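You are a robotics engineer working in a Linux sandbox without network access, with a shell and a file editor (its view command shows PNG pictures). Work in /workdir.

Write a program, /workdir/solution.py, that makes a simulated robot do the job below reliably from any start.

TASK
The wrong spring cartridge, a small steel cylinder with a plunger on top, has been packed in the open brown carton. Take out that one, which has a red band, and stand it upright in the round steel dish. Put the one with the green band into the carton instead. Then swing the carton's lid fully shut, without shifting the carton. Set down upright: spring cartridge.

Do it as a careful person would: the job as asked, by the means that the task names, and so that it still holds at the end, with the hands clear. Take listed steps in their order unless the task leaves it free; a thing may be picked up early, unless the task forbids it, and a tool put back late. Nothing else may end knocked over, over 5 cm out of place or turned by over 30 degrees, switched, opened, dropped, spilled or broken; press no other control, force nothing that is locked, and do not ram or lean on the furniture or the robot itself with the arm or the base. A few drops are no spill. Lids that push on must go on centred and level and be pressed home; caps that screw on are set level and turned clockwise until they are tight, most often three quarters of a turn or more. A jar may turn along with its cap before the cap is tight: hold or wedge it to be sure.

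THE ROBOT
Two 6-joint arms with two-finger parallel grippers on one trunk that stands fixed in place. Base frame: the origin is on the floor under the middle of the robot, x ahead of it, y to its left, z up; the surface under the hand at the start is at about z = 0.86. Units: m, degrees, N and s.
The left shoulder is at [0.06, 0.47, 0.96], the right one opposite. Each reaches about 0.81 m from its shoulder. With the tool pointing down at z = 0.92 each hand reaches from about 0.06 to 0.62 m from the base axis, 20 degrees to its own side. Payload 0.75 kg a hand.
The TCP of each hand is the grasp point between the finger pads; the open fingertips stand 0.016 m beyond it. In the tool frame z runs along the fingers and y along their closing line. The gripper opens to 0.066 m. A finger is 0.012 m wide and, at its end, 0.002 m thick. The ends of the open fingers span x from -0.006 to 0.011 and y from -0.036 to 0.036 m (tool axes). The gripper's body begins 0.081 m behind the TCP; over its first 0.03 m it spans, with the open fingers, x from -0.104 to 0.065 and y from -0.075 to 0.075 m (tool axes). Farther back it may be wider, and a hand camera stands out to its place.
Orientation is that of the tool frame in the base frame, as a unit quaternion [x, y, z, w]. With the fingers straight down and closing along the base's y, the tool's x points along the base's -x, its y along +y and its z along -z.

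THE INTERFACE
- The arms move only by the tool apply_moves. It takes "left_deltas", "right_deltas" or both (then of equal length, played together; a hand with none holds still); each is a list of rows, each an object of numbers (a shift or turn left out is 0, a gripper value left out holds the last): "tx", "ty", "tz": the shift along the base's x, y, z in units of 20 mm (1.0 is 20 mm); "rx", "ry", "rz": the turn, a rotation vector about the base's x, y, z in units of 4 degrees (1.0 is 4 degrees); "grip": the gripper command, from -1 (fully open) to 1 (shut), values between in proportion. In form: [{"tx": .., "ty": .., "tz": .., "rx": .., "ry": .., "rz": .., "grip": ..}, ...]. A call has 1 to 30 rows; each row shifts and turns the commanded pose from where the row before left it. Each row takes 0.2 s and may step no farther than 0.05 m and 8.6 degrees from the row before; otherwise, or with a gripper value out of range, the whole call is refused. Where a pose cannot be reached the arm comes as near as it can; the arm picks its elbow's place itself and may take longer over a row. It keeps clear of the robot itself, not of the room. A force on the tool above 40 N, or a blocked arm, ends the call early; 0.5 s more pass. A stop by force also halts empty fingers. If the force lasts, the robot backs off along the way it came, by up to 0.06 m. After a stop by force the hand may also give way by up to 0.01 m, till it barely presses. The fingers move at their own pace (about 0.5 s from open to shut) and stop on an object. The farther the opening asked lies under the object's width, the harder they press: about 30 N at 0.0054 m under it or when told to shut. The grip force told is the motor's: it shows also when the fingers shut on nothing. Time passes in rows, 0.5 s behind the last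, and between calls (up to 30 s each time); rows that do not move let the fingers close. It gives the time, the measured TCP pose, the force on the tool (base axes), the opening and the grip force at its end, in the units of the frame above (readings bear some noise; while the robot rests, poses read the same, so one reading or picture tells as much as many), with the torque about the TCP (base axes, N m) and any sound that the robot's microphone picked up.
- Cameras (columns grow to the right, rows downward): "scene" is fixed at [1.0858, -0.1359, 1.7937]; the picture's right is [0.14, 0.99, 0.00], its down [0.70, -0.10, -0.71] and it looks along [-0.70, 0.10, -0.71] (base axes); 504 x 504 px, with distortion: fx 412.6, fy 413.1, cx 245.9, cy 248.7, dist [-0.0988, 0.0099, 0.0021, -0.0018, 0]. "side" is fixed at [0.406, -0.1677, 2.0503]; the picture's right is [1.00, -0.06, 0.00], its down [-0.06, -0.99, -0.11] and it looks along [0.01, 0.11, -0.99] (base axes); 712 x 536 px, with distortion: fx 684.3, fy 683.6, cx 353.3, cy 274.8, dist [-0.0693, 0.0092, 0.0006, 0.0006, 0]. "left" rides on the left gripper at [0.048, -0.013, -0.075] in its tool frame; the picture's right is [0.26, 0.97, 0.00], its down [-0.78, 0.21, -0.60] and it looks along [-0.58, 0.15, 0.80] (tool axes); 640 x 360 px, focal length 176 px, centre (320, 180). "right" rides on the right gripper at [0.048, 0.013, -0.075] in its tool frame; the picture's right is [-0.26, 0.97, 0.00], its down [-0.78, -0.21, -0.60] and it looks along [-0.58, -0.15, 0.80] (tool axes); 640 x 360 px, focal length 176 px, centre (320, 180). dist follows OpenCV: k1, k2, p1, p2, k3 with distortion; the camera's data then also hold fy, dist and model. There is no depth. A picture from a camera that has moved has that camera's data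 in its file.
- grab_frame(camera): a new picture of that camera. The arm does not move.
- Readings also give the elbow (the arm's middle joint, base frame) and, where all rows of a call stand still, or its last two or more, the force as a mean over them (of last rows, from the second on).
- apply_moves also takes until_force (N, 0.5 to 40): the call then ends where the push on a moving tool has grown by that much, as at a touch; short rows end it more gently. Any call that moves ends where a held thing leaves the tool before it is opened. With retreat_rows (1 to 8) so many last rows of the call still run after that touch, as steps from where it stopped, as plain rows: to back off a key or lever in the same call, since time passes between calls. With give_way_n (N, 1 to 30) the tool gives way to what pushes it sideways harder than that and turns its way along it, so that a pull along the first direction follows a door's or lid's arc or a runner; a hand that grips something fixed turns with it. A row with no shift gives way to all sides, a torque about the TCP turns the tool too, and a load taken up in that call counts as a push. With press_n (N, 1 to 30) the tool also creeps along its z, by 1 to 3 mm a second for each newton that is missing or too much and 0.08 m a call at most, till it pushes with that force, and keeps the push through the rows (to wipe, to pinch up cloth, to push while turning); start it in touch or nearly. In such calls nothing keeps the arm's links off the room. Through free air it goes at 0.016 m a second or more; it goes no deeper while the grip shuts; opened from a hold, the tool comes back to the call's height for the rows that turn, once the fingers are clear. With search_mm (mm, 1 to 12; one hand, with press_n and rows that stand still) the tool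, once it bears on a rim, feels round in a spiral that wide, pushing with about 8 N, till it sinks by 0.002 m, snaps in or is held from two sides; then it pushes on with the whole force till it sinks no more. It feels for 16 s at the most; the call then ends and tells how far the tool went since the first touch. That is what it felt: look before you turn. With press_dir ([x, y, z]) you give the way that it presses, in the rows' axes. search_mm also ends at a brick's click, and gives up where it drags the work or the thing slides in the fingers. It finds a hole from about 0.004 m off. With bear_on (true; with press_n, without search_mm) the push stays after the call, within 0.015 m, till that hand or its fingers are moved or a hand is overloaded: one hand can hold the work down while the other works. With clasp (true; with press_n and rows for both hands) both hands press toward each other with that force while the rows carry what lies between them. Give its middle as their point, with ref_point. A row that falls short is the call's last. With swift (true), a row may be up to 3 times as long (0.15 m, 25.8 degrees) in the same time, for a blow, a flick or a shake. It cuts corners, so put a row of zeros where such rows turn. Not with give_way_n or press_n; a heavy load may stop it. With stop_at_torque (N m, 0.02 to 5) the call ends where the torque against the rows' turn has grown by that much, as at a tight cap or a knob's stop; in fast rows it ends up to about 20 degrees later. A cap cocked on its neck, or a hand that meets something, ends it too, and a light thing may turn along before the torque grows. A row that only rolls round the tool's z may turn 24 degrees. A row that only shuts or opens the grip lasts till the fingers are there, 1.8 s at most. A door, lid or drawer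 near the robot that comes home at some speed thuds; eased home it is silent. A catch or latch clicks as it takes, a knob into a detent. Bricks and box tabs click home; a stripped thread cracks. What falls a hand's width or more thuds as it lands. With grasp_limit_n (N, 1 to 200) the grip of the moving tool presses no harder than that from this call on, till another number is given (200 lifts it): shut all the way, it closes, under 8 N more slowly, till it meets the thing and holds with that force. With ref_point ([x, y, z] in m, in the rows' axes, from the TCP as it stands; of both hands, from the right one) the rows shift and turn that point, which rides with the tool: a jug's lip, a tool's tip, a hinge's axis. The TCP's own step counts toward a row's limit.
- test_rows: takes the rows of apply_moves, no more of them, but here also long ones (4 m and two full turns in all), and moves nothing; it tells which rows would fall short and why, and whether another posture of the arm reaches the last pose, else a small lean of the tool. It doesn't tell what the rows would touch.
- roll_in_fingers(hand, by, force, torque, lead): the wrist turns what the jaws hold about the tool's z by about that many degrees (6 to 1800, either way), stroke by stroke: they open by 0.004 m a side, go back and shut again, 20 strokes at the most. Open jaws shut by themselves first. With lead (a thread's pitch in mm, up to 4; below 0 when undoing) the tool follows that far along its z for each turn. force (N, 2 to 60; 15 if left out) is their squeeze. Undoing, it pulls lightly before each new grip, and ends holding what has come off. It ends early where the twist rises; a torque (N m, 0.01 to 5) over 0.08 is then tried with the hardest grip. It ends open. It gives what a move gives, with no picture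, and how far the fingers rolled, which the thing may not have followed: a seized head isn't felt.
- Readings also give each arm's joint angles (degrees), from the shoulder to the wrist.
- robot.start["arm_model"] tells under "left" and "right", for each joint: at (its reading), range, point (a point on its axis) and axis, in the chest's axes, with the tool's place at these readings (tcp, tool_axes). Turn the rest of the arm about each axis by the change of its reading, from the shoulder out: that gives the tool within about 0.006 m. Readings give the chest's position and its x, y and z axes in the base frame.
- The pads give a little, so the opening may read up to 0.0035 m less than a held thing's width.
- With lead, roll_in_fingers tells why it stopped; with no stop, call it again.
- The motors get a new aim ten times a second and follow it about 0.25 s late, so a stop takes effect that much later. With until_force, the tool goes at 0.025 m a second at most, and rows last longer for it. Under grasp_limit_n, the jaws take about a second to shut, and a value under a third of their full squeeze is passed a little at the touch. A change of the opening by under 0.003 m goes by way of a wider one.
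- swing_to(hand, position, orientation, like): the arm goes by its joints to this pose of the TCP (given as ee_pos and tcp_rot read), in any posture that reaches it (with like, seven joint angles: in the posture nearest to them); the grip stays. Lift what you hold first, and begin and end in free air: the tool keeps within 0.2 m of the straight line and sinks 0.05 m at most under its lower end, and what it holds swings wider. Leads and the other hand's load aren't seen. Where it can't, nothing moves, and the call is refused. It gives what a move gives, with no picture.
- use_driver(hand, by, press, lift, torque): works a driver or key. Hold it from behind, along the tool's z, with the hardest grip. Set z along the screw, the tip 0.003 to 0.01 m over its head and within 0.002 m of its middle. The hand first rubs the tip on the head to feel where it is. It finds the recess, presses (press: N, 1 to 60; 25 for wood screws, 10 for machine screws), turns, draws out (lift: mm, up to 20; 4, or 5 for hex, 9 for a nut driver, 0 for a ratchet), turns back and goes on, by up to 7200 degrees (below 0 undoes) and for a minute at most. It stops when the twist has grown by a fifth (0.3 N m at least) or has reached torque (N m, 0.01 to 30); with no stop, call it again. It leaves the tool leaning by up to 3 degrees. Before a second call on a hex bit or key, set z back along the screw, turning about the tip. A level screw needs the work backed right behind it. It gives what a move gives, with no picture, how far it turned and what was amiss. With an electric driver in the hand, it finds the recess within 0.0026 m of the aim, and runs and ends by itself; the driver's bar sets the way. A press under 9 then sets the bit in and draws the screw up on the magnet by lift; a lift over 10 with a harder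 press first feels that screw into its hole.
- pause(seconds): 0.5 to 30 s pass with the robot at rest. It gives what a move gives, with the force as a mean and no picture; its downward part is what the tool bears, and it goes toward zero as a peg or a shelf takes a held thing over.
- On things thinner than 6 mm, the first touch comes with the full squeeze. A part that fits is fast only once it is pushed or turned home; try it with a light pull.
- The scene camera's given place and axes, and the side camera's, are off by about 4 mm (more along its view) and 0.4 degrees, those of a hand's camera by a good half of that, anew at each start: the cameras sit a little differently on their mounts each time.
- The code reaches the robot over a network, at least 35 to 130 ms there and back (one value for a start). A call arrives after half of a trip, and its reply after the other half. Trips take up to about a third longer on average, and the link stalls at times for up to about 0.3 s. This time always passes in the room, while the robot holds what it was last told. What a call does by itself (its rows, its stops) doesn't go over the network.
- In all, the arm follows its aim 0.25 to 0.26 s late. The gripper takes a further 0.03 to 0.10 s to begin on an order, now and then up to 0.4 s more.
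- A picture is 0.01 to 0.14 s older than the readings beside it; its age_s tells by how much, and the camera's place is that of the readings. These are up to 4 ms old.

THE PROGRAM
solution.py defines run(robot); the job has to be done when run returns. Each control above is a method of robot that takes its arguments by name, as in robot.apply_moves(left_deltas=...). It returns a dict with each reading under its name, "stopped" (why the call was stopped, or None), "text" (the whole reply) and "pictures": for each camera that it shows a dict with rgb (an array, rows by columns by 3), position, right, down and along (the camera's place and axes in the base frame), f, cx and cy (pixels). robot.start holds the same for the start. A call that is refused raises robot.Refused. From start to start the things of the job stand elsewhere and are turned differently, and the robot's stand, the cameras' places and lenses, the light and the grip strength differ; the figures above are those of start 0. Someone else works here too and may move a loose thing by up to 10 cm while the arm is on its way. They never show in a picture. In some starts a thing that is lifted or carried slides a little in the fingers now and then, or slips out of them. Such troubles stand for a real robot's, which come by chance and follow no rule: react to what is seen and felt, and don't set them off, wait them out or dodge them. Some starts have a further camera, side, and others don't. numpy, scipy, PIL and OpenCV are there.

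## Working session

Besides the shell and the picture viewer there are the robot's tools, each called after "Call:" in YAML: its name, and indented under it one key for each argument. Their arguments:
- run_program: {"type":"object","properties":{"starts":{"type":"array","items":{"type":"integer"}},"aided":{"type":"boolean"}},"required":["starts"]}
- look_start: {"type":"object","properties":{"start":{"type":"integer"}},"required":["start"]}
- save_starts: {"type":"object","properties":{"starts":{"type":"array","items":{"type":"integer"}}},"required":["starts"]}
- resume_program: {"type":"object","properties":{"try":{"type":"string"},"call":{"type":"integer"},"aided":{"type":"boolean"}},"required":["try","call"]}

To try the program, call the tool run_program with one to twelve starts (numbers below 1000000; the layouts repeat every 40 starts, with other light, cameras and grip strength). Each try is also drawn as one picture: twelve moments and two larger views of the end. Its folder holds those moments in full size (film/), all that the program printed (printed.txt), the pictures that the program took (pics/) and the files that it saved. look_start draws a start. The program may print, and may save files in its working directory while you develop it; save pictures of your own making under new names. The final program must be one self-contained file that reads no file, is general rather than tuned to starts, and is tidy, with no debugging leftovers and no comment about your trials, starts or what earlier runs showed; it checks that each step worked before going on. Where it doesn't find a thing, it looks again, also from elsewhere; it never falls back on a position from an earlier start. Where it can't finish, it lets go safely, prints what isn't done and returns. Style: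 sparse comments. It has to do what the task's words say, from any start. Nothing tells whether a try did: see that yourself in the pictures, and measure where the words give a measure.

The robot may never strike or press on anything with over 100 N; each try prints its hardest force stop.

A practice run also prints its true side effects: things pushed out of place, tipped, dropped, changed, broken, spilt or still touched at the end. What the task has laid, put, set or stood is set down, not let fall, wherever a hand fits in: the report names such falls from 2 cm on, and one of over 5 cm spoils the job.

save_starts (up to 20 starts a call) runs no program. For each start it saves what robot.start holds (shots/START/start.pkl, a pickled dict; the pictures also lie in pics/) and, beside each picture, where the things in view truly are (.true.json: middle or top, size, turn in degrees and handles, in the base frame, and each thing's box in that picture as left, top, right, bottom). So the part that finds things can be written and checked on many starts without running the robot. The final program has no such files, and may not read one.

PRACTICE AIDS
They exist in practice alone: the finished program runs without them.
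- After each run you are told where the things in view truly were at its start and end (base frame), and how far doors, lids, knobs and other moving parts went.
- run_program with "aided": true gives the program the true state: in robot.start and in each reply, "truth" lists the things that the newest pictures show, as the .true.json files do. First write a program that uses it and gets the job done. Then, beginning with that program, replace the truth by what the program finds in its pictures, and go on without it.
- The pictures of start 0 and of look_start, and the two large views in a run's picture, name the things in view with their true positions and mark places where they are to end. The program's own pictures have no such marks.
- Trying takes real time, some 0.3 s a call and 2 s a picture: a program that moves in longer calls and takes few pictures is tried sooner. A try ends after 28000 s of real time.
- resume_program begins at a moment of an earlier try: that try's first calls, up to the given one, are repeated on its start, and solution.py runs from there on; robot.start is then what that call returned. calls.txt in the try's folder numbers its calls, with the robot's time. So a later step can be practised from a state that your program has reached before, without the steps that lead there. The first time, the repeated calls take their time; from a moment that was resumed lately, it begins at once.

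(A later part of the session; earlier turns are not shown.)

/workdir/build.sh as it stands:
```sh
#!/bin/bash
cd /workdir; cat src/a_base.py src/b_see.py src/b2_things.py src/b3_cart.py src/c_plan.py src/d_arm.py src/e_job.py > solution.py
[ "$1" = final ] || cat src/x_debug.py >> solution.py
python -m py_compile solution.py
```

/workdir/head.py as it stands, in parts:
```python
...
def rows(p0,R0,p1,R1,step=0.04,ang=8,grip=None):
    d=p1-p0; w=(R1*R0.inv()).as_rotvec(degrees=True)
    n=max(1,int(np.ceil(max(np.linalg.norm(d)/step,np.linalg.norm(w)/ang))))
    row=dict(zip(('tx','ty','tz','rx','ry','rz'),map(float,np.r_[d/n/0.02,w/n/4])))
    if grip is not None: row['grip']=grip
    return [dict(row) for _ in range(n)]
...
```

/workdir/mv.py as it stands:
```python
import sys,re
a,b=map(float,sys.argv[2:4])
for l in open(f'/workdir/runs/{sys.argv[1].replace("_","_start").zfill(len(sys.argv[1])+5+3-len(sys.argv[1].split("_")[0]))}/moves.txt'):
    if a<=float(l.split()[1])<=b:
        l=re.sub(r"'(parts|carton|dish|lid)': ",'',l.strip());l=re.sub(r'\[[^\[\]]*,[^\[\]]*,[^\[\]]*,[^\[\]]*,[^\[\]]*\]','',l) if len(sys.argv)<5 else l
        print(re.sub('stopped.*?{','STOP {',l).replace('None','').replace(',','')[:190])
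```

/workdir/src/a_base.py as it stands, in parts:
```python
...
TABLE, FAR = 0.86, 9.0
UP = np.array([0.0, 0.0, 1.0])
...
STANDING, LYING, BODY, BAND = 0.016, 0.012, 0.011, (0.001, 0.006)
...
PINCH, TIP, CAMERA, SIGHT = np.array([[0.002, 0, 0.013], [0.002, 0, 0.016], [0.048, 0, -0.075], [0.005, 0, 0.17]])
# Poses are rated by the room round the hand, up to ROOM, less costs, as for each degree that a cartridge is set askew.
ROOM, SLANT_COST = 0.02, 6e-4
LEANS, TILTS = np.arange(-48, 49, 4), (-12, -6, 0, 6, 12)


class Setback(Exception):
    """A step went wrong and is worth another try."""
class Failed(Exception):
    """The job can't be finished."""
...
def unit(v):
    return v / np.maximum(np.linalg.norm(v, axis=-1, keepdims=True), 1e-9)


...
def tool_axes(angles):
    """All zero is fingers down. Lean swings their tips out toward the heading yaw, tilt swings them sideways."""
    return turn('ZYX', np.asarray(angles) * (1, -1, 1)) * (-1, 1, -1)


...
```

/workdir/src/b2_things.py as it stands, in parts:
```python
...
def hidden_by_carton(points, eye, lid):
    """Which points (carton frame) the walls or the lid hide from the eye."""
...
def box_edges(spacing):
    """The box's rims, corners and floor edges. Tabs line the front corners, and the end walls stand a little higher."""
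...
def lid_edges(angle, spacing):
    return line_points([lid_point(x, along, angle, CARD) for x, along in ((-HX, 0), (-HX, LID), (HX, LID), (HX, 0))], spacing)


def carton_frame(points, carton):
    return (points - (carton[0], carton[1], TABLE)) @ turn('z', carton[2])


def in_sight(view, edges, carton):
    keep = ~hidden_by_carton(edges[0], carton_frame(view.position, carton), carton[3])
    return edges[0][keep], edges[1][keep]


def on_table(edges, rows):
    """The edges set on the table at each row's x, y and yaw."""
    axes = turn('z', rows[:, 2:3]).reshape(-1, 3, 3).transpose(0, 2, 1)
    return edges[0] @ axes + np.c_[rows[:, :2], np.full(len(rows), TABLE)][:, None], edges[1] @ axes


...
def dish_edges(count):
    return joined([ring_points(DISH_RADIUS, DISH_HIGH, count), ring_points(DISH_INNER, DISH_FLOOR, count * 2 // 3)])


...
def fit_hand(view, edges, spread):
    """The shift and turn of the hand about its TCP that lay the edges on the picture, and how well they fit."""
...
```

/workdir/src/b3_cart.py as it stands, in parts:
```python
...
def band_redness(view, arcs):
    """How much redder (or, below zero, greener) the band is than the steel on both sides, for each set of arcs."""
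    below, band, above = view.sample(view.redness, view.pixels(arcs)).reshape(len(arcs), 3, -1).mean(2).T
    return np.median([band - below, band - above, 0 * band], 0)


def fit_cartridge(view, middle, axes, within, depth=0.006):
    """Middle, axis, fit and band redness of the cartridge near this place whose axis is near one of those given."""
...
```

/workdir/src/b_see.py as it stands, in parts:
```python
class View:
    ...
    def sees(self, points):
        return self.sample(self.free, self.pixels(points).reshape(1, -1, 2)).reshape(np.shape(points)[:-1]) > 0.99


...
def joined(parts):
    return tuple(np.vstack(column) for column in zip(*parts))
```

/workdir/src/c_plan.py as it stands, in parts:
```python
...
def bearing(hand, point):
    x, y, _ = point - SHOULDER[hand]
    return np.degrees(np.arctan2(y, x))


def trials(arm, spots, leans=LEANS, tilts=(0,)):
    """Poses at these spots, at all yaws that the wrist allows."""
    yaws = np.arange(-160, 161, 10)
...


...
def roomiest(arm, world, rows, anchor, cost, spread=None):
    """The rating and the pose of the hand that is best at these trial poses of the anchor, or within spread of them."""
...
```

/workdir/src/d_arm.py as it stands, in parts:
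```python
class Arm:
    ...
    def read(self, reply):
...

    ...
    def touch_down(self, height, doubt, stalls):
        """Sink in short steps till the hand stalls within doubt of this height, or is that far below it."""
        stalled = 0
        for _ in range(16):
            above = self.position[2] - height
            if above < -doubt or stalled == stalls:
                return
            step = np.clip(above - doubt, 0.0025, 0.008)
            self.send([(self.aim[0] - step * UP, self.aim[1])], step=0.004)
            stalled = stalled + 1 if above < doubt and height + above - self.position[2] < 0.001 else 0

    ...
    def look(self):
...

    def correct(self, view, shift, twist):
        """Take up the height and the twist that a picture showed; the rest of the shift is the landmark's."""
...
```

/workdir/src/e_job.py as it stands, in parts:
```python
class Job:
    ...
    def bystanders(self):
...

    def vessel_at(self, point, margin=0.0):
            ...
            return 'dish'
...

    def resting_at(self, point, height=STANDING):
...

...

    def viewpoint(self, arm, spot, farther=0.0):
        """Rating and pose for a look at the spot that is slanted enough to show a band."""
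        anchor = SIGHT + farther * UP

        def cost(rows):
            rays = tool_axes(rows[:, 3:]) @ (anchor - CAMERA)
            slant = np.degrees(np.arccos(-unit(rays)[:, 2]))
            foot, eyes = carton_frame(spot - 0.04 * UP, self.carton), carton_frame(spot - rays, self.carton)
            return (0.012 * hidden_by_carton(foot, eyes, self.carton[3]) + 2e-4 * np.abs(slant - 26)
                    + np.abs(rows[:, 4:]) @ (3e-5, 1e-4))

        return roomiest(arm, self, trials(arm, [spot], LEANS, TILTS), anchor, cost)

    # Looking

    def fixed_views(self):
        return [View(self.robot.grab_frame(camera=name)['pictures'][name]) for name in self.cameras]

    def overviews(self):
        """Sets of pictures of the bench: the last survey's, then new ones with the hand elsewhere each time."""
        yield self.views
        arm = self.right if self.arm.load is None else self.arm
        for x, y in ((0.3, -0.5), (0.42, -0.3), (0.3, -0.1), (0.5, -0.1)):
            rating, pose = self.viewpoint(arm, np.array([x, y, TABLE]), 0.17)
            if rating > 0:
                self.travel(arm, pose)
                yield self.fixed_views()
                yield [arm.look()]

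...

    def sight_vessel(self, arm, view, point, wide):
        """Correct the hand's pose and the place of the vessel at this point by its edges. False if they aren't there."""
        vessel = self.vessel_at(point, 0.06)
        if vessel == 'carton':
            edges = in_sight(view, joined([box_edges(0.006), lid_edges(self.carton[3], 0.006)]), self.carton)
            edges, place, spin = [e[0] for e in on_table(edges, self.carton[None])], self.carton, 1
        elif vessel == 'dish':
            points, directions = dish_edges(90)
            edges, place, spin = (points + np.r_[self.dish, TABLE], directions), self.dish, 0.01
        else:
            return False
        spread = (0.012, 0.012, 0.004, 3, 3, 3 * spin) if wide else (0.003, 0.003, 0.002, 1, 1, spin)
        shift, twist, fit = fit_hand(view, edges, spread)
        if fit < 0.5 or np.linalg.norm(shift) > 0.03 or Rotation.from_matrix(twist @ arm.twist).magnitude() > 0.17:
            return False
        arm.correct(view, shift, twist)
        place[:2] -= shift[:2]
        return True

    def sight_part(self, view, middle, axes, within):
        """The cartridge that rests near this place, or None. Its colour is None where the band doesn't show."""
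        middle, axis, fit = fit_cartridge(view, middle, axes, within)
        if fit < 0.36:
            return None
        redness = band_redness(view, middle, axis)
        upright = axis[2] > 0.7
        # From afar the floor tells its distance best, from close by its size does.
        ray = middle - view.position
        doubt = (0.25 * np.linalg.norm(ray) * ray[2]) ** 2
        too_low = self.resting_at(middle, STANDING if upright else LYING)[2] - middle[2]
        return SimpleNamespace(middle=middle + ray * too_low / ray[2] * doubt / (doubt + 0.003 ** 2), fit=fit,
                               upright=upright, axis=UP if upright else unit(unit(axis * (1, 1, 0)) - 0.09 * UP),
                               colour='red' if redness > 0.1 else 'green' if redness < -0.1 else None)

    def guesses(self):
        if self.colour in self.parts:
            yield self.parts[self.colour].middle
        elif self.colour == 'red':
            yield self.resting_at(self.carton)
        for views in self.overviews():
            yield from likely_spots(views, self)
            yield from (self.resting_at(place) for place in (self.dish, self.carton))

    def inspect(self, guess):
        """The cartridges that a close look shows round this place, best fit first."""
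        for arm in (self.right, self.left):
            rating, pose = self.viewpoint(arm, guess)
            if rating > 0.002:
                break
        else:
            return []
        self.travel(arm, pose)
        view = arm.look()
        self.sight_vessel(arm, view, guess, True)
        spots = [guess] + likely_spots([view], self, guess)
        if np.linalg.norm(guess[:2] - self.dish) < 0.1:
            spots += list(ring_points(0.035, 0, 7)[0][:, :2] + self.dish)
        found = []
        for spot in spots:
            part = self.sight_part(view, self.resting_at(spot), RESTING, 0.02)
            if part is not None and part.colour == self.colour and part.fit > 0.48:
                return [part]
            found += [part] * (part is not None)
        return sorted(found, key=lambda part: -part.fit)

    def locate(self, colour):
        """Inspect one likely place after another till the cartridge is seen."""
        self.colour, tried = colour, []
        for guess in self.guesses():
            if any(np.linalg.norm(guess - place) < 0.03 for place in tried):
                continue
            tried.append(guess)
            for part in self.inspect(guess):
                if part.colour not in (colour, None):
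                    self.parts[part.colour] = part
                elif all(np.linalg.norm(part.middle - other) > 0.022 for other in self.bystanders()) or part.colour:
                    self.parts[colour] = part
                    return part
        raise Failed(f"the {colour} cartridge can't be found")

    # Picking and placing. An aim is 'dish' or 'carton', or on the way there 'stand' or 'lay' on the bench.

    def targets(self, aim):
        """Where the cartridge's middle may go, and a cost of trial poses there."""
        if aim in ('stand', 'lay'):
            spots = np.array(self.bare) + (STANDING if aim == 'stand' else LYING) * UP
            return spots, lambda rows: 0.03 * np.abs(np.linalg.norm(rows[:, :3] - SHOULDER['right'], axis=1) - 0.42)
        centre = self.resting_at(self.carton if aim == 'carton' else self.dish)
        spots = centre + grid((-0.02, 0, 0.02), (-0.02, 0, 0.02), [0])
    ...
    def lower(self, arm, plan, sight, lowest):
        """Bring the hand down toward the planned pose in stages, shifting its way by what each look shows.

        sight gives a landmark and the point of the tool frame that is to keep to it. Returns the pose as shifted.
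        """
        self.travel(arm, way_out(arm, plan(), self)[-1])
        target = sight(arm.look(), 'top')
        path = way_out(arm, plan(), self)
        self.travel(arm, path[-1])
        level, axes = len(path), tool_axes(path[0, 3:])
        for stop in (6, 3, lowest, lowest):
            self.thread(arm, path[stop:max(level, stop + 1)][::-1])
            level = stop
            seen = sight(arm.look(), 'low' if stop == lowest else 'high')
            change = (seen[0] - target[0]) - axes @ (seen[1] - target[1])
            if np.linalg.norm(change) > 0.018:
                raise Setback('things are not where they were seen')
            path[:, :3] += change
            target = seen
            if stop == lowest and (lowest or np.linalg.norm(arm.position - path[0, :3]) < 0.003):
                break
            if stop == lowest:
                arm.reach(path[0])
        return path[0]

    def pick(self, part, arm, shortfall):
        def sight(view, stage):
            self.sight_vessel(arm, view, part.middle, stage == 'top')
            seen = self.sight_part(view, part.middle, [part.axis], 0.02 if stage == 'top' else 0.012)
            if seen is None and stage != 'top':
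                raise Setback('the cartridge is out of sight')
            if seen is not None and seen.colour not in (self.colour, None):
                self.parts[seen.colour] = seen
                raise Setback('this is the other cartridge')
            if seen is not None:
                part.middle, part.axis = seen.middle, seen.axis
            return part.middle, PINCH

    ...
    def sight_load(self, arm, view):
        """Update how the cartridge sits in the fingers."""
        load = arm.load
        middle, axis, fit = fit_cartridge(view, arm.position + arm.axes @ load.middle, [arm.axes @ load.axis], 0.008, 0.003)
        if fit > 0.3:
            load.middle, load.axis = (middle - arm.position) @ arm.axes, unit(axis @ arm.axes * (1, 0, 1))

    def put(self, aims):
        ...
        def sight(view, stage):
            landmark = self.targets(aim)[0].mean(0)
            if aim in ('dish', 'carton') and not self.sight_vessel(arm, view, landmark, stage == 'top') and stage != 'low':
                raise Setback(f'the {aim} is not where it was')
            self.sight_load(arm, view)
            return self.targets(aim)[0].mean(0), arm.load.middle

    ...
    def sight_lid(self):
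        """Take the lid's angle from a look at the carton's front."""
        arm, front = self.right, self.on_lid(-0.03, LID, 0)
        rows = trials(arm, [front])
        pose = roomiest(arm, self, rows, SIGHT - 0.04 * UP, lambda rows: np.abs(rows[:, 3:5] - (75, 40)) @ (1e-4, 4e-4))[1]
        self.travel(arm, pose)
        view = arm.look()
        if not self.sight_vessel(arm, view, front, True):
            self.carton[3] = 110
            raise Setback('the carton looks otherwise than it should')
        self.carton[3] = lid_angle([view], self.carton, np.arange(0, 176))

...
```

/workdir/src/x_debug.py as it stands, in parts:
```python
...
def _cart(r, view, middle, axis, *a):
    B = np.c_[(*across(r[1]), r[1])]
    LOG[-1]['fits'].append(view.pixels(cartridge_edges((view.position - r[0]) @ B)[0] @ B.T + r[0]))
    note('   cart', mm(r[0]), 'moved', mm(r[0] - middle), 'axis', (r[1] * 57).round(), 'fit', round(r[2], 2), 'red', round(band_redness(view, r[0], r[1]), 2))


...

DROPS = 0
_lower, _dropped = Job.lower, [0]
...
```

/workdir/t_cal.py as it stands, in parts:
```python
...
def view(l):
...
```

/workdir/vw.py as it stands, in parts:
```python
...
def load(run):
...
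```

```bash
cd /workdir && cat > ed.py <<'E'
def sub(f,a,b,n=1):
    f='/workdir/src/'+f
    s=open(f).read();assert a in s,(f,a);open(f,'w').write(s.replace(a,b) if n==0 else s.replace(a,b,n))
def swap(f,a,b,new):
    f='/workdir/src/'+f
    s=open(f).read();i=s.index(a);j=s.index(b,i+1) if b else len(s);open(f,'w').write(s[:i]+new+s[j:])
E
python - <<'E'
from ed import *
f='e_job.py'
swap(f,'    def viewpoint(','    # Looking','''    def viewpoint(self, arm, spot, slant=42, swerve=0, farther=0.0):
        """Rating and pose for a slanted look at the spot, which shows a band and avoids the glare from level steel."""
        anchor = SIGHT + farther * UP

        def cost(rows):
            rays = tool_axes(rows[:, 3:]) @ (anchor - CAMERA)
            foot, eyes = carton_frame(spot - 0.04 * UP, self.carton), carton_frame(spot - rays, self.carton)
            return (0.012 * hidden_by_carton(foot, eyes, self.carton[3])
                    + 1.5e-4 * np.abs(np.degrees(np.arccos(-unit(rays)[:, 2])) - slant)
                    + np.abs(rows[:, 3:] - (bearing(arm.hand, spot) + swerve, 20, 0)) @ (3e-5, 2e-5, 1e-4))

        return roomiest(arm, self, trials(arm, [spot], LEANS, TILTS), anchor, cost)

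''')
sub(f,'np.array([x, y, TABLE]), 0.17)','np.array([x, y, TABLE]), 10, farther=0.17)')
swap(f,'    def sight_vessel(','    def guesses(','''    def sight_vessel(self, arm, view, point, wide):
        """Correct the hand's pose and the place of the vessel at this point by its edges. False if they aren't there."""
        vessel = self.vessel_at(point, 0.06 * wide)
        spread = np.array((0.012, 0.012, 0.004, 3, 3, 3) if wide else (0.003, 0.003, 0.002, 1, 1, 1))
        if vessel == 'carton':
            edges = in_sight(view, joined([box_edges(0.006), lid_edges(self.carton[3], 0.006)]), self.carton)
            edges, place = [e[0] for e in on_table(edges, self.carton[None])], self.carton
        elif vessel == 'dish':
            points, directions = dish_edges(90)
            edges, place = (points + np.r_[self.dish, TABLE], directions), self.dish
            spread[5] *= 0.01
        else:
            return False
        if self.vessel_at(point) is None:
            # From beside it, the carton shows too little to tell more than its own place.
            spread[2:] *= 0.01
        shift, twist, fit = fit_hand(view, edges, spread)
        if fit < 0.5 or np.linalg.norm(shift) > 0.035 or Rotation.from_matrix(twist @ arm.twist).magnitude() > 0.17:
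            return False
        arm.correct(view, shift, twist)
        place[:2] -= shift[:2]
        return True

    def sight_part(self, view, middle, axes, within, least):
        """The cartridge that rests near this place, or None. Its colour is None where the band doesn't show."""
        middle, axis, fit, redness = fit_cartridge(view, middle, axes, within)
        if fit < least or not view.sees(middle[None])[0]:
            return None
        upright = axis[2] > 0.7
        # From afar the floor tells its distance best, from close by its size does.
        ray = middle - view.position
        doubt = (0.15 * np.linalg.norm(ray) * ray[2]) ** 2
        too_low = self.resting_at(middle, STANDING if upright else LYING)[2] - middle[2]
        return SimpleNamespace(middle=middle + ray * too_low / ray[2] * doubt / (doubt + 0.003 ** 2), fit=fit,
                               upright=upright, axis=UP if upright else unit(unit(axis * (1, 1, 0)) - 0.09 * UP),
                               colour='red' if redness > 0.06 else 'green' if redness < -0.06 else None)

''')
sub(f,'def inspect(self, guess):','def inspect(self, guess, swerve):')
sub(f,'''            rating, pose = self.viewpoint(arm, guess)
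            if rating > 0.002:''','''            rating, pose = self.viewpoint(arm, guess, swerve=swerve)
            if rating > 0:''')
sub(f,'RESTING, 0.02)','RESTING, 0.02, 0.38)')
sub(f,'part.fit > 0.48','part.fit > 0.55')
swap(f,'    def locate(','    # Picking','''    def locate(self, colour):
        """Inspect one likely place after another, each from up to three sides, till the cartridge is seen."""
        self.colour, tried = colour, []
        for guess in self.guesses():
            looks = sum(np.linalg.norm(guess - place) < 0.03 for place in tried)
            tried.append(guess)
            for part in self.inspect(guess, (0, 70, -70)[looks]) if looks < 3 else []:
                if part.colour is not None:
                    self.parts[part.colour] = part
                apart = all(np.linalg.norm(part.middle - other) > 0.025 for other in self.bystanders())
                if part.colour == colour or (part.colour is None and part.upright and apart):
                    self.parts[colour] = part
                    return part
        raise Failed(f"the {colour} cartridge can't be found")

''')
sub(f,"target = sight(arm.look(), 'top')","target = sight(arm.look(), TOP)")
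sub(f,"seen = sight(arm.look(), 'low' if stop == lowest else 'high')","seen = sight(arm.look(), level)")
swap(f,'''        def sight(view, stage):
            self.sight_vessel(arm, view, part.middle''','''            if seen is not None and seen.colour''','''        def sight(view, level):
            self.sight_vessel(arm, view, part.middle, level == TOP)
            seen = self.sight_part(view, part.middle, [part.axis], 0.03 if level == TOP else 0.014, 0.32)
            if seen is None and level <= 3:
                raise Setback('the cartridge is out of sight')
''')
sub(f,'middle, axis, fit = fit_cartridge(view, arm.position + arm.axes @ load.middle, [arm.axes @ load.axis], 0.008, 0.003)\n        if fit > 0.3:','middle, axis, fit, _ = fit_cartridge(view, arm.position + arm.axes @ load.middle, [arm.axes @ load.axis], 0.008, 0.003)\n        if fit > 0.4:')
swap(f,'''        def sight(view, stage):
            landmark''','''            self.sight_load''','''        def sight(view, level):
            landmark = self.targets(aim)[0].mean(0)
            if aim in ('dish', 'carton') and not self.sight_vessel(arm, view, landmark, level == TOP) and level > 1:
                raise Setback(f'the {aim} is not where it was')
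''')
sub(f,'if not self.sight_vessel(arm, view, front, True):','if not self.sight_vessel(arm, view, self.resting_at(self.carton), True):')
sub('a_base.py','ROOM, SLANT_COST = 0.02, 6e-4\n','ROOM, SLANT_COST = 0.02, 6e-4\n# The way down to a cartridge or its place has about so many levels, this far apart.\nTOP, LEVEL = 9, 0.015\n')
sub('c_plan.py','0.015','LEVEL',0)
sub('d_arm.py','''            if above < -doubt or stalled == stalls:''','''            if above < -doubt or stalled == stalls or self.aim[0][2] < self.reading[0][2] - 0.018:''')
sub('x_debug.py',"round(band_redness(view, r[0], r[1]), 2)","round(r[3], 2)")
sub('x_debug.py',"DROPS = 0","DROPS = 2")
E
grep -n "LEVEL" src/c_plan.py; ./build.sh
```

```text
120:        steps = grid((-0.012, -0.006, -0.003, 0, 0.003, 0.006, 0.012), sideways, (LEVEL,), (-5, 0, 5), (-3, 0, 3), (-2, 0, 2))
121:        if rate(arm, last[None] + (0, 0, LEVEL, 0, 0, 0), world)[0] > ROOM - 1e-4:
122:            steps = np.array([[0, 0, LEVEL, 0, 0, 0]])
```

Call:
run_program:
  starts: [3,4,10,12]
  aided: true

```text
start 3: the program ran to its end; ended at 911 s after 580 calls; force stops 1, the hardest at 40 N; side effects: carton tipped; carton was pushed out of place; spring cartridge was dropped, not set down; picture: runs/013_start3/film.png
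truly, at the start (base frame, m): spring cartridge middle [0.5, -0.049, 0.876], turned -90.0 degrees; dish top [0.471, -0.35, 0.874], turned -154.0 degrees; spring cartridge middle [0.285, -0.15, 0.873], turned 137.0 degrees; parts carton middle [0.5, -0.05, 0.916], turned 0.0 degrees; carton lid middle [0.5, 0.061, 1.054], turned to 110.1 degrees (shut 0.0, open 175.0); steel parts dish middle [0.471, -0.35, 0.881], turned -154.0 degrees; tare key middle [0.57, 0.446, 0.888], slid to -0.0 (shut 0.0, open 0.002); sample key middle [0.57, 0.42, 0.888], slid to -0.0 (shut 0.0, open 0.002); tester power switch middle [0.578, 0.62, 0.895], turned to -35.0 degrees (shut -35.0, open 35.0); cartridge plunger middle [0.285, -0.15, 0.892], slid to -0.0 (shut 0.0, open 0.009); gauge spindle middle [0.639, 0.285, 0.998], slid to -0.0 (shut 0.0, open 0.03); lifting lever middle [0.629, 0.221, 1.044], turned to 0.0 degrees (shut 0.0, open 30.0); carton tuck flap middle [0.5, 0.077, 1.128], turned to -4.0 degrees (shut -4.0, open 35.0)
truly, at the end (base frame, m): spring cartridge middle [0.469, -0.35, 0.887], turned -137.0 degrees; dish top [0.471, -0.35, 0.874], turned -154.0 degrees; spring cartridge middle [0.481, -0.117, 0.881], turned -142.0 degrees; parts carton middle [0.464, -0.111, 0.957], turned 31.0 degrees; carton lid middle [0.379, 0.031, 0.881], turned to 121.8 degrees (shut 0.0, open 175.0); tare key middle [0.57, 0.446, 0.888], slid to -0.0 (shut 0.0, open 0.002); cartridge plunger middle [0.469, -0.35, 0.906], slid to -0.0 (shut 0.0, open 0.009); sample key middle [0.57, 0.42, 0.888], slid to -0.0 (shut 0.0, open 0.002); steel parts dish middle [0.471, -0.35, 0.881], turned -154.0 degrees; tester power switch middle [0.578, 0.62, 0.895], turned to -35.0 degrees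 (shut -35.0, open 35.0); counting scale middle [0.66, 0.47, 0.886], turned -90.0 degrees; gauge spindle middle [0.639, 0.285, 0.998], slid to -0.0 (shut 0.0, open 0.03); carton tuck flap middle [0.34, 0.096, 0.875], turned to -4.0 degrees (shut -4.0, open 35.0); lifting lever middle [0.629, 0.221, 1.044], turned to 0.0 degrees (shut 0.0, open 30.0); sensor tester middle [0.66, 0.67, 0.9], turned -90.0 degrees
truly, parts that move: carton lid turns from 0 (shut) to 175 (open) degrees: 110.1 at the start, 110.1 to 175 on the way, 121.8 at the end; tare key slides from 0 (shut) to 2 (open) mm: -0 at the start, -0 to -0 on the way, -0 at the end; sample key slides from 0 (shut) to 2 (open) mm: -0 at the start, -0 to -0 on the way, -0 at the end; tester power switch turns from -35 (shut) to 35 (open) degrees: -35 at the start, -35 to -35 on the way, -35 at the end; cartridge plunger slides from 0 (shut) to 9 (open) mm: -0 at the start, -0 to 9 on the way, -0 at the end; gauge spindle slides from 0 (shut) to 30 (open) mm: -0 at the start, -0 to -0 on the way, -0 at the end; lifting lever turns from 0 (shut) to 30 (open) degrees: 0 at the start, 0 to 0 on the way, 0 at the end; carton tuck flap turns from -4 (shut) to 35 (open) degrees: -4 at the start, -4 to -4 on the way, -4 at the end
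Trying again: the cartridge is out of sight.
Trying again: stopped in row 2 (right hand): the force on the tool passed its limit at 40 N (the readings are from after the stop); the commanded pose is now the measured one.
Trying again: the cartridge is out of sight.
Trying again: the cartridge slipped out of the fingers.
Trying again: the cartridge slipped out of the fingers.
Trying again: things are not where they were seen.
Trying again: the carton looks otherwise than it should.
Trying again: the carton looks otherwise than it should.
Trying again: the carton looks otherwise than it should.
Trying again: the carton looks otherwise than it should.
Not done: shut the lid.

start 4: the program ran to its end; ended at 380 s after 240 calls; force stops 0; side effects: none; picture: runs/013_start4/film.png
truly, at the start (base frame, m): spring cartridge middle [0.45, 0.001, 0.876], turned -90.0 degrees; dish top [0.444, -0.221, 0.874], turned 71.0 degrees; spring cartridge middle [0.297, -0.122, 0.873], turned 32.0 degrees; parts carton middle [0.45, 0.0, 0.916], turned 0.0 degrees; carton lid middle [0.45, 0.111, 1.054], turned to 110.1 degrees (shut 0.0, open 175.0); sample key middle [0.52, 0.47, 0.888], slid to -0.0 (shut 0.0, open 0.002); gauge zero key middle [0.579, 0.335, 0.985], slid to -0.0 (shut 0.0, open 0.002); gauge spindle middle [0.589, 0.335, 0.998], slid to -0.0 (shut 0.0, open 0.03); lifting lever middle [0.579, 0.271, 1.044], turned to 0.0 degrees (shut 0.0, open 30.0); carton tuck flap middle [0.45, 0.127, 1.128], turned to -4.0 degrees (shut -4.0, open 35.0); tester power switch middle [0.528, 0.67, 0.895], turned to -35.0 degrees (shut -35.0, open 35.0); steel parts dish middle [0.444, -0.221, 0.881], turned 71.0 degrees; counting scale middle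 [0.61, 0.52, 0.886], turned -90.0 degrees; height gauge middle [0.615, 0.335, 0.967], turned -90.0 degrees; cartridge plunger middle [0.297, -0.122, 0.892], slid to -0.0 (shut 0.0, open 0.009); bagged timing belt middle [0.627, -0.508, 0.865], turned 6.0 degrees
truly, at the end (base frame, m): spring cartridge middle [0.447, -0.22, 0.887], turned -96.0 degrees; dish top [0.444, -0.221, 0.874], turned 71.0 degrees; spring cartridge middle [0.446, 0.004, 0.876], turned -119.0 degrees; parts carton middle [0.45, 0.0, 0.916], turned 0.0 degrees; carton lid middle [0.45, -0.001, 0.972], turned to -0.0 degrees (shut 0.0, open 175.0); sample key middle [0.52, 0.47, 0.888], slid to -0.0 (shut 0.0, open 0.002); gauge zero key middle [0.579, 0.335, 0.985], slid to -0.0 (shut 0.0, open 0.002); gauge spindle middle [0.589, 0.335, 0.998], slid to -0.0 (shut 0.0, open 0.03); lifting lever middle [0.579, 0.271, 1.044], turned to 0.0 degrees (shut 0.0, open 30.0); cartridge plunger middle [0.447, -0.22, 0.906], slid to -0.0 (shut 0.0, open 0.009); tester power switch middle [0.528, 0.67, 0.895], turned to -35.0 degrees (shut -35.0, open 35.0); steel parts dish middle [0.444, -0.221, 0.881], turned 71.0 degrees; counting scale middle [0.61, 0.52, 0.886], turned -90.0 degrees; height gauge middle [0.615, 0.335, 0.967], turned -90.0 degrees; bagged timing belt middle [0.627, -0.508, 0.865], turned 6.0 degrees; bagged timing belt middle [0.62, -0.38, 0.865], turned 16.0 degrees
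truly, parts that move: carton lid turns from 0 (shut) to 175 (open) degrees: 110.1 at the start, -0 to 110.2 on the way, -0 at the end; sample key slides from 0 (shut) to 2 (open) mm: -0 at the start, -0 to -0 on the way, -0 at the end; gauge zero key slides from 0 (shut) to 2 (open) mm: -0 at the start, -0 to -0 on the way, -0 at the end; gauge spindle slides from 0 (shut) to 30 (open) mm: -0 at the start, -0 to -0 on the way, -0 at the end; lifting lever turns from 0 (shut) to 30 (open) degrees: 0 at the start, 0 to 0 on the way, 0 at the end; carton tuck flap turns from -4 (shut) to 35 (open) degrees: -4 at the start, -4 to 0.7 on the way, -0.6 at the end; tester power switch turns from -35 (shut) to 35 (open) degrees: -35 at the start, -35 to -35 on the way, -35 at the end; cartridge plunger slides from 0 (shut) to 9 (open) mm: -0 at the start, -0 to -0 on the way, -0 at the end
Trying again: the cartridge slipped out of the fingers.
Trying again: the cartridge slipped out of the fingers.
Done.

start 10: the program ran to its end; ended at 77 s after 39 calls; force stops 0; side effects: spring cartridge tipped; carton was pushed out of place; spring cartridge was dropped, not set down; spring cartridge was let fall 11 cm into its place; picture: runs/013_start10/film.png
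truly, at the start (base frame, m): spring cartridge middle [0.5, -0.099, 0.876], turned -90.0 degrees; dish top [0.504, -0.416, 0.874], turned 23.0 degrees; spring cartridge middle [0.474, -0.287, 0.873], turned 151.0 degrees; parts carton middle [0.5, -0.1, 0.916], turned 0.0 degrees; carton lid middle [0.5, 0.011, 1.054], turned to 110.1 degrees (shut 0.0, open 175.0); steel parts dish middle [0.504, -0.416, 0.881], turned 23.0 degrees; cartridge plunger middle [0.474, -0.287, 0.892], slid to -0.0 (shut 0.0, open 0.009); tare key middle [0.57, 0.396, 0.888], slid to -0.0 (shut 0.0, open 0.002); sample key middle [0.57, 0.37, 0.888], slid to -0.0 (shut 0.0, open 0.002); tester power switch middle [0.578, 0.57, 0.895], turned to -35.0 degrees (shut -35.0, open 35.0); gauge spindle middle [0.639, 0.235, 0.998], slid to -0.0 (shut 0.0, open 0.03)
truly, at the end (base frame, m): spring cartridge middle [0.476, -0.322, 0.875], turned -83.0 degrees; dish top [0.502, -0.42, 0.874], turned 28.0 degrees; spring cartridge middle [0.464, -0.351, 0.874], turned 142.0 degrees; parts carton middle [0.506, -0.261, 0.916], turned -8.0 degrees; carton lid middle [0.521, -0.148, 1.053], turned to 112.1 degrees (shut 0.0, open 175.0); cartridge plunger middle [0.463, -0.35, 0.893], slid to -0.0 (shut 0.0, open 0.009); steel parts dish middle [0.502, -0.42, 0.881], turned 28.0 degrees; cartridge plunger middle [0.457, -0.323, 0.873], slid to -0.0 (shut 0.0, open 0.009); tare key middle [0.57, 0.396, 0.888], slid to -0.0 (shut 0.0, open 0.002); sample key middle [0.57, 0.37, 0.888], slid to -0.0 (shut 0.0, open 0.002); tester power switch middle [0.578, 0.57, 0.895], turned to -35.0 degrees (shut -35.0, open 35.0); carton tuck flap middle [0.524, -0.13, 1.126], turned to -4.0 degrees (shut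 -4.0, open 35.0); gauge spindle middle [0.639, 0.235, 0.998], slid to -0.0 (shut 0.0, open 0.03)
truly, parts that move: carton lid turns from 0 (shut) to 175 (open) degrees: 110.1 at the start, 110.1 to 112.1 on the way, 112.1 at the end; cartridge plunger slides from 0 (shut) to 9 (open) mm: -0 at the start, -0 to -0 on the way, -0 at the end; tare key slides from 0 (shut) to 2 (open) mm: -0 at the start, -0 to -0 on the way, -0 at the end; sample key slides from 0 (shut) to 2 (open) mm: -0 at the start, -0 to -0 on the way, -0 at the end; tester power switch turns from -35 (shut) to 35 (open) degrees: -35 at the start, -35 to -35 on the way, -35 at the end; gauge spindle slides from 0 (shut) to 30 (open) mm: -0 at the start, -0 to -0 on the way, -0 at the end; carton tuck flap turns from -4 (shut) to 35 (open) degrees: -4 at the start, -4 to -4 on the way, -4 at the end; bagged adjusting bolt top turns from 0 (shut) to 70 (open) degrees: 0.3 at the start, 0.3 to 0.3 on the way, 0.3 at the end
Trying again: the cartridge slipped out of the fingers.
Giving up: no hand can get at the red cartridge.
Not done: stand the red cartridge in the dish; stand the green cartridge in the carton; check that the red one still stands in the dish; shut the lid.

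start 12: the program ran to its end; ended at 273 s after 140 calls; force stops 0; side effects: spring cartridge tipped; spring cartridge was dropped, not set down; spring cartridge was let fall 10 cm into its place; picture: runs/013_start12/film.png
truly, at the start (base frame, m): spring cartridge middle [0.45, -0.049, 0.876], turned -90.0 degrees; dish top [0.478, -0.277, 0.874], turned -179.0 degrees; spring cartridge middle [0.308, -0.336, 0.873], turned 56.0 degrees; parts carton middle [0.45, -0.05, 0.916], turned 0.0 degrees; carton lid middle [0.45, 0.061, 1.054], turned to 110.1 degrees (shut 0.0, open 175.0); cartridge plunger middle [0.308, -0.336, 0.892], slid to -0.0 (shut 0.0, open 0.009); tare key middle [0.52, 0.446, 0.888], slid to -0.0 (shut 0.0, open 0.002); sample key middle [0.52, 0.42, 0.888], slid to -0.0 (shut 0.0, open 0.002); gauge spindle middle [0.589, 0.285, 0.998], slid to -0.0 (shut 0.0, open 0.03); tester power switch middle [0.528, 0.62, 0.895], turned to -35.0 degrees (shut -35.0, open 35.0); steel parts dish middle [0.478, -0.277, 0.881], turned -179.0 degrees; lifting lever middle [0.579, 0.221, 1.044], turned to 0.0 degrees (shut 0.0, open 30.0); counting scale middle [0.61, 0.47, 0.886], turned -90.0 degrees; carton tuck flap middle [0.45, 0.077, 1.128], turned to -4.0 degrees (shut -4.0, open 35.0); bagged timing belt middle [0.62, -0.43, 0.865], turned 16.0 degrees; height gauge middle [0.615, 0.285, 0.967], turned -90.0 degrees
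truly, at the end (base frame, m): spring cartridge middle [0.362, -0.113, 0.882], turned -87.0 degrees; dish top [0.478, -0.277, 0.874], turned -179.0 degrees; spring cartridge middle [0.308, -0.336, 0.873], turned 56.0 degrees; parts carton middle [0.45, -0.05, 0.916], turned 0.0 degrees; carton lid middle [0.45, 0.061, 1.053], turned to 110.3 degrees (shut 0.0, open 175.0); cartridge plunger middle [0.308, -0.336, 0.892], slid to -0.0 (shut 0.0, open 0.009); tare key middle [0.52, 0.446, 0.888], slid to -0.0 (shut 0.0, open 0.002); sample key middle [0.52, 0.42, 0.888], slid to -0.0 (shut 0.0, open 0.002); gauge spindle middle [0.589, 0.285, 0.998], slid to -0.0 (shut 0.0, open 0.03); tester power switch middle [0.528, 0.62, 0.895], turned to -35.0 degrees (shut -35.0, open 35.0); steel parts dish middle [0.478, -0.277, 0.881], turned -179.0 degrees; lifting lever middle [0.579, 0.221, 1.044], turned to 0.0 degrees (shut 0.0, open 30.0); counting scale middle [0.61, 0.47, 0.886], turned -90.0 degrees; carton tuck flap middle [0.45, 0.077, 1.128], turned to -4.0 degrees (shut -4.0, open 35.0); bagged timing belt middle [0.62, -0.43, 0.865], turned 16.0 degrees; cartridge plunger middle [0.346, -0.115, 0.891], slid to -0.0 (shut 0.0, open 0.009)
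truly, parts that move: carton lid turns from 0 (shut) to 175 (open) degrees: 110.1 at the start, 110.1 to 110.3 on the way, 110.3 at the end; cartridge plunger slides from 0 (shut) to 9 (open) mm: -0 at the start, -0 to -0 on the way, -0 at the end; tare key slides from 0 (shut) to 2 (open) mm: -0 at the start, -0 to -0 on the way, -0 at the end; sample key slides from 0 (shut) to 2 (open) mm: -0 at the start, -0 to -0 on the way, -0 at the end; gauge spindle slides from 0 (shut) to 30 (open) mm: -0 at the start, -0 to -0 on the way, -0 at the end; tester power switch turns from -35 (shut) to 35 (open) degrees: -35 at the start, -35 to -35 on the way, -35 at the end; lifting lever turns from 0 (shut) to 30 (open) degrees: 0 at the start, 0 to 0 on the way, 0 at the end; carton tuck flap turns from -4 (shut) to 35 (open) degrees: -4 at the start, -4 to -4 on the way, -4 at the end
Trying again: the cartridge is out of sight.
Trying again: the cartridge slipped out of the fingers.
Giving up: the red cartridge can't be found.
Not done: stand the red cartridge in the dish; stand the green cartridge in the carton; check that the red one still stands in the dish; shut the lid.
```

```bash
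cd /workdir; for s in 3 4 10 12; do python br.py 13_$s | cut -c1-900; done; python br.py 13_10 30 62 | grep -v "cart \[" | cut -c1-150;  python mv.py 13_10 38 62
```

```text
013_start3 18:pick 40:<the cartridge is out of sight.> 60:pick 99:!!None ['heard: click'] 104:off18 109:off17 112:!!stopped in row 2 (right hand): the force on the tool passed its lim 112:<stopped in row 2 (right hand): the force on the to> 161:pick 188:<the cartridge is out of sight.> 215:pick 245:off9 gap0.0211 250:put dish DROP 269:!!None ['heard: click'] 271:<the cartridge slipped out of the fingers.> 288:pick gap0.0211 317:put dish DROP 330:!!None ['heard: thud'] 332:<the cartridge slipped out of the fingers.> 384:pick 409:off11 410:<things are not where they were seen.> 435:pick 469:off14 474:off12 478:off12 484:off9 gap0.0214 485:put dish touch -3 load ([4, 0, 21], 17) 554:pick gap0.0214 579:put carton touch -1 load ([0, 0, 13], 13) 660:swing_lid 670:off80 675:off81 696:<the carton looks otherwise than it should.> 728:swing_lid 744:off94 749:off91 767:<the carton looks otherwise t
013_start4 18:pick gap0.0212 50:put dish DROP 64:!!None ['heard: thud'] 65:<the cartridge slipped out of the fingers.> 82:pick gap0.0215 106:put dish touch 2 load ([-1, 0, 13], 18) 164:pick gap0.0212 189:put carton DROP 210:!!None ['heard: thud'] 212:<the cartridge slipped out of the fingers.> 222:pick gap0.0212 245:put carton touch -1 load ([4, -2, 15], -13) 329:swing_lid lidseen 4 3.9 359:press_lid touch 2 load None lidseen 0 -0.0 380:<Done.> 380 DONE 240 {[([447, -220, 887], 0), ([446, 4, 876], 0)], [444, -221], [450, 0, 0.0], -0.0}
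013_start10 16:pick gap0.0211 41:put dish DROP 49:!!None ['heard: thud'] 50:<the cartridge slipped out of the fingers.> 65:<Giving up: no hand can get at the red cartridge.> 76:<Not done: stand the red cartridge in the dish; sta> 76 DONE 39 {[([476, -322, 875], 96), ([464, -351, 874], 1)], [502, -420], [506, -261, -8.0], 112.1}
013_start12 19:pick 37:<the cartridge is out of sight.> 52:pick gap0.0213 84:put dish DROP 100:!!None ['heard: thud'] 102:<the cartridge slipped out of the fingers.> 267:<Giving up: the red cartridge can't be found.> 273:<Not done: stand the red cartridge in the dish; sta> 273 DONE 140 {[([362, -113, 882], 62), ([308, -336, 873], 0)], [478, -277], [450, -50, 0.0], 110.3}
  32.5 #6 call 19 right {[([500, -99, 876], 0), ([474, -287, 873], 0)], [504, -416], [500, -100, 0.0], 110.1}
  32.5    at [ 496 -114  980] want [ 499 -113  984][-90  -4   6] dz 1 E [-1.5 -1.3  2. ] gap 0.0459
  32.5    hand [1 1 0] [0.  0.3 0.4] 0.76
  34.9 #7 call 21 right {[([500, -99, 876], 0), ([474, -287, 873], 0)], [504, -416], [500, -100, 0.0], 110.1}
  34.9    at [ 497 -117  936] want [ 499 -114  939][-90  -4   0] dz 2 E [-1.4 -1.   2.4] gap 0.0459
  34.9    hand [-1  0 -2] [ 0.1 -0.1  0.3] 0.82
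  39.2 #8 call 25 right {[([500, -99, 876], 0), ([474, -287, 873], 0)], [504, -416], [500, -100, 0.0], 110.1}
  39.2    at [ 499 -101  892] want [ 500 -102  892][-90  -4   0] dz 0 E [-1.3 -1.1  2.7] gap 0.0459
  39.2    hand [-2 -1 -1] [ 1.1 -0.8 -0.2] 0.88
  41.6 grip 0 0.0211 [ 498 -101  890]
  41.6 BEGIN put
  41.6    drop dish 20 [ 500 -421  901][-94  -5   0]
  41.6    way [ 501 -103  891][-90  -4   0] [ 501 -121 1026][-90  -4  14] [19 20 20 20 20 20 20 20 20 20]
  45.8    drop dish 20 [ 500 -421  901][-94  -5   0]
  45.8    way [ 500 -421  901][-94  -5   0] [ 500 -421 1036][-94  -5   0] [20 20 20 20 20 20 20 20 20 20]
  45.8    route right [ 500 -421 1036][-94  -5   0] 12 19
  48.2 DROP 9 12
  49.6    !! None ['heard: thud']
  50.9 SAY Trying again: the cartridge slipped out of the fingers.
  50.9 BEGIN survey
  50.9    route right [ 301 -470 1158][0 0 0] 15 20
  54.7 #9 call 33 scene {[([476, -322, 875], 96), ([464, -351, 874], 1)], [502, -420], [506, -261, -8.0], 112.1}
  54.7 #10 call 34 side {[([476, -322, 875], 96)], [502, -420], [506, -261, -8.0], 112.1}
  54.7 carton [ 504 -263] [ -7.7 110. ] 0.7
  54.7 dish [ 497 -423] 0.66
  54.7    route right [ 416 -432 1037][ 6 32  0] 7 20
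  58.9 #11 call 36 right {[([476, -322, 875], 96), ([464, -351, 874], 1)], [502, -420], [506, -261, -8.0], 112.1}
  58.9    at [ 415 -432 1039] want [ 416 -432 1037][ 6 32  0] dz -1 E [-0.2 -2.   2.5] gap 0.0
  58.9    hand [-2 -1  3] [-3.   0.1 -0. ] 0.79
  58.9    spots [[542, -487], [638, -382]]
  58.9    spots [[474, -328]]
  58.9    route right [ 399 -327 1028][-1 28  0] 5 20

23 38.0 right 3 [ 500 -104  908] 0.0459 0.0 [4.4 2.4 6.0]   {[([500 -99 876] 0) ([474 -287 873] 0)] [504 -416] [500 -100 0.0] 110.1}
24 39.2 right 3 [ 499 -101  892] 0.0459 0.0 [3.1 2.3 4.9]   {[([500 -99 876] 0) ([474 -287 873] 0)] [504 -416] [500 -100 0.0] 110.1}
26 41.6 right 3 [ 498 -101  891] 0.0211 32.3 [3.0 2.6 6.9]   {[([498 -99 876] 0) ([474 -287 873] 0)] [504 -416] [500 -100 0.0] 110.1}
27 44.4 right 10 [ 501 -120 1002] 0.0125 33.1 [9.4 6.5 -3.7]   {[([508 -116 969] 12) ([474 -287 873] 0)] [504 -416] [500 -100 0.0] 110.1}
28 45.8 right 4 [ 501 -120 1025] 0.0125 33.3 [11.1 9.5 0.0]   {[([509 -114 993] 14) ([474 -287 873] 0)] [504 -416] [500 -100 0.0] 110.1}
29 48.2 right 9 [ 502 -337 1019] 0.0129 33.7 [19.7 7.8 3.1]   {[([504 -329 985] 13) ([464 -351 874] 1)] [502 -420] [506 -261 -8.0] 112.1}
30 49.6 right 4 [ 502 -423 1025] 0.0399 0.1 [0.3 0.6 -5.5]   {[([476 -322 875] 96) ([464 -351 874] 1)] [502 -420] [506 -261 -8.0] 112.1}
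31 50.9 right 3 [ 502 -422 1026] 0.0 25.8 [-5.1 0.1 -7.3]   {[([476 -322 875] 96) ([464 -351 874] 1)] [502 -420] [506 -261 -8.0] 112.1}
32 54.7 right 16 [ 306 -469 1158] 0.0 26.0 [10.2 0.8 7.3]   {[([476 -322 875] 96) ([464 -351 874] 1)] [502 -420] [506 -261 -8.0] 112.1}
35 58.9 right 8 [ 415 -432 1040] 0.0 26.3 [0.1 -1.3 6.3]   {[([476 -322 875] 96)] [502 -420] [506 -261 -8.0] 112.1}
```

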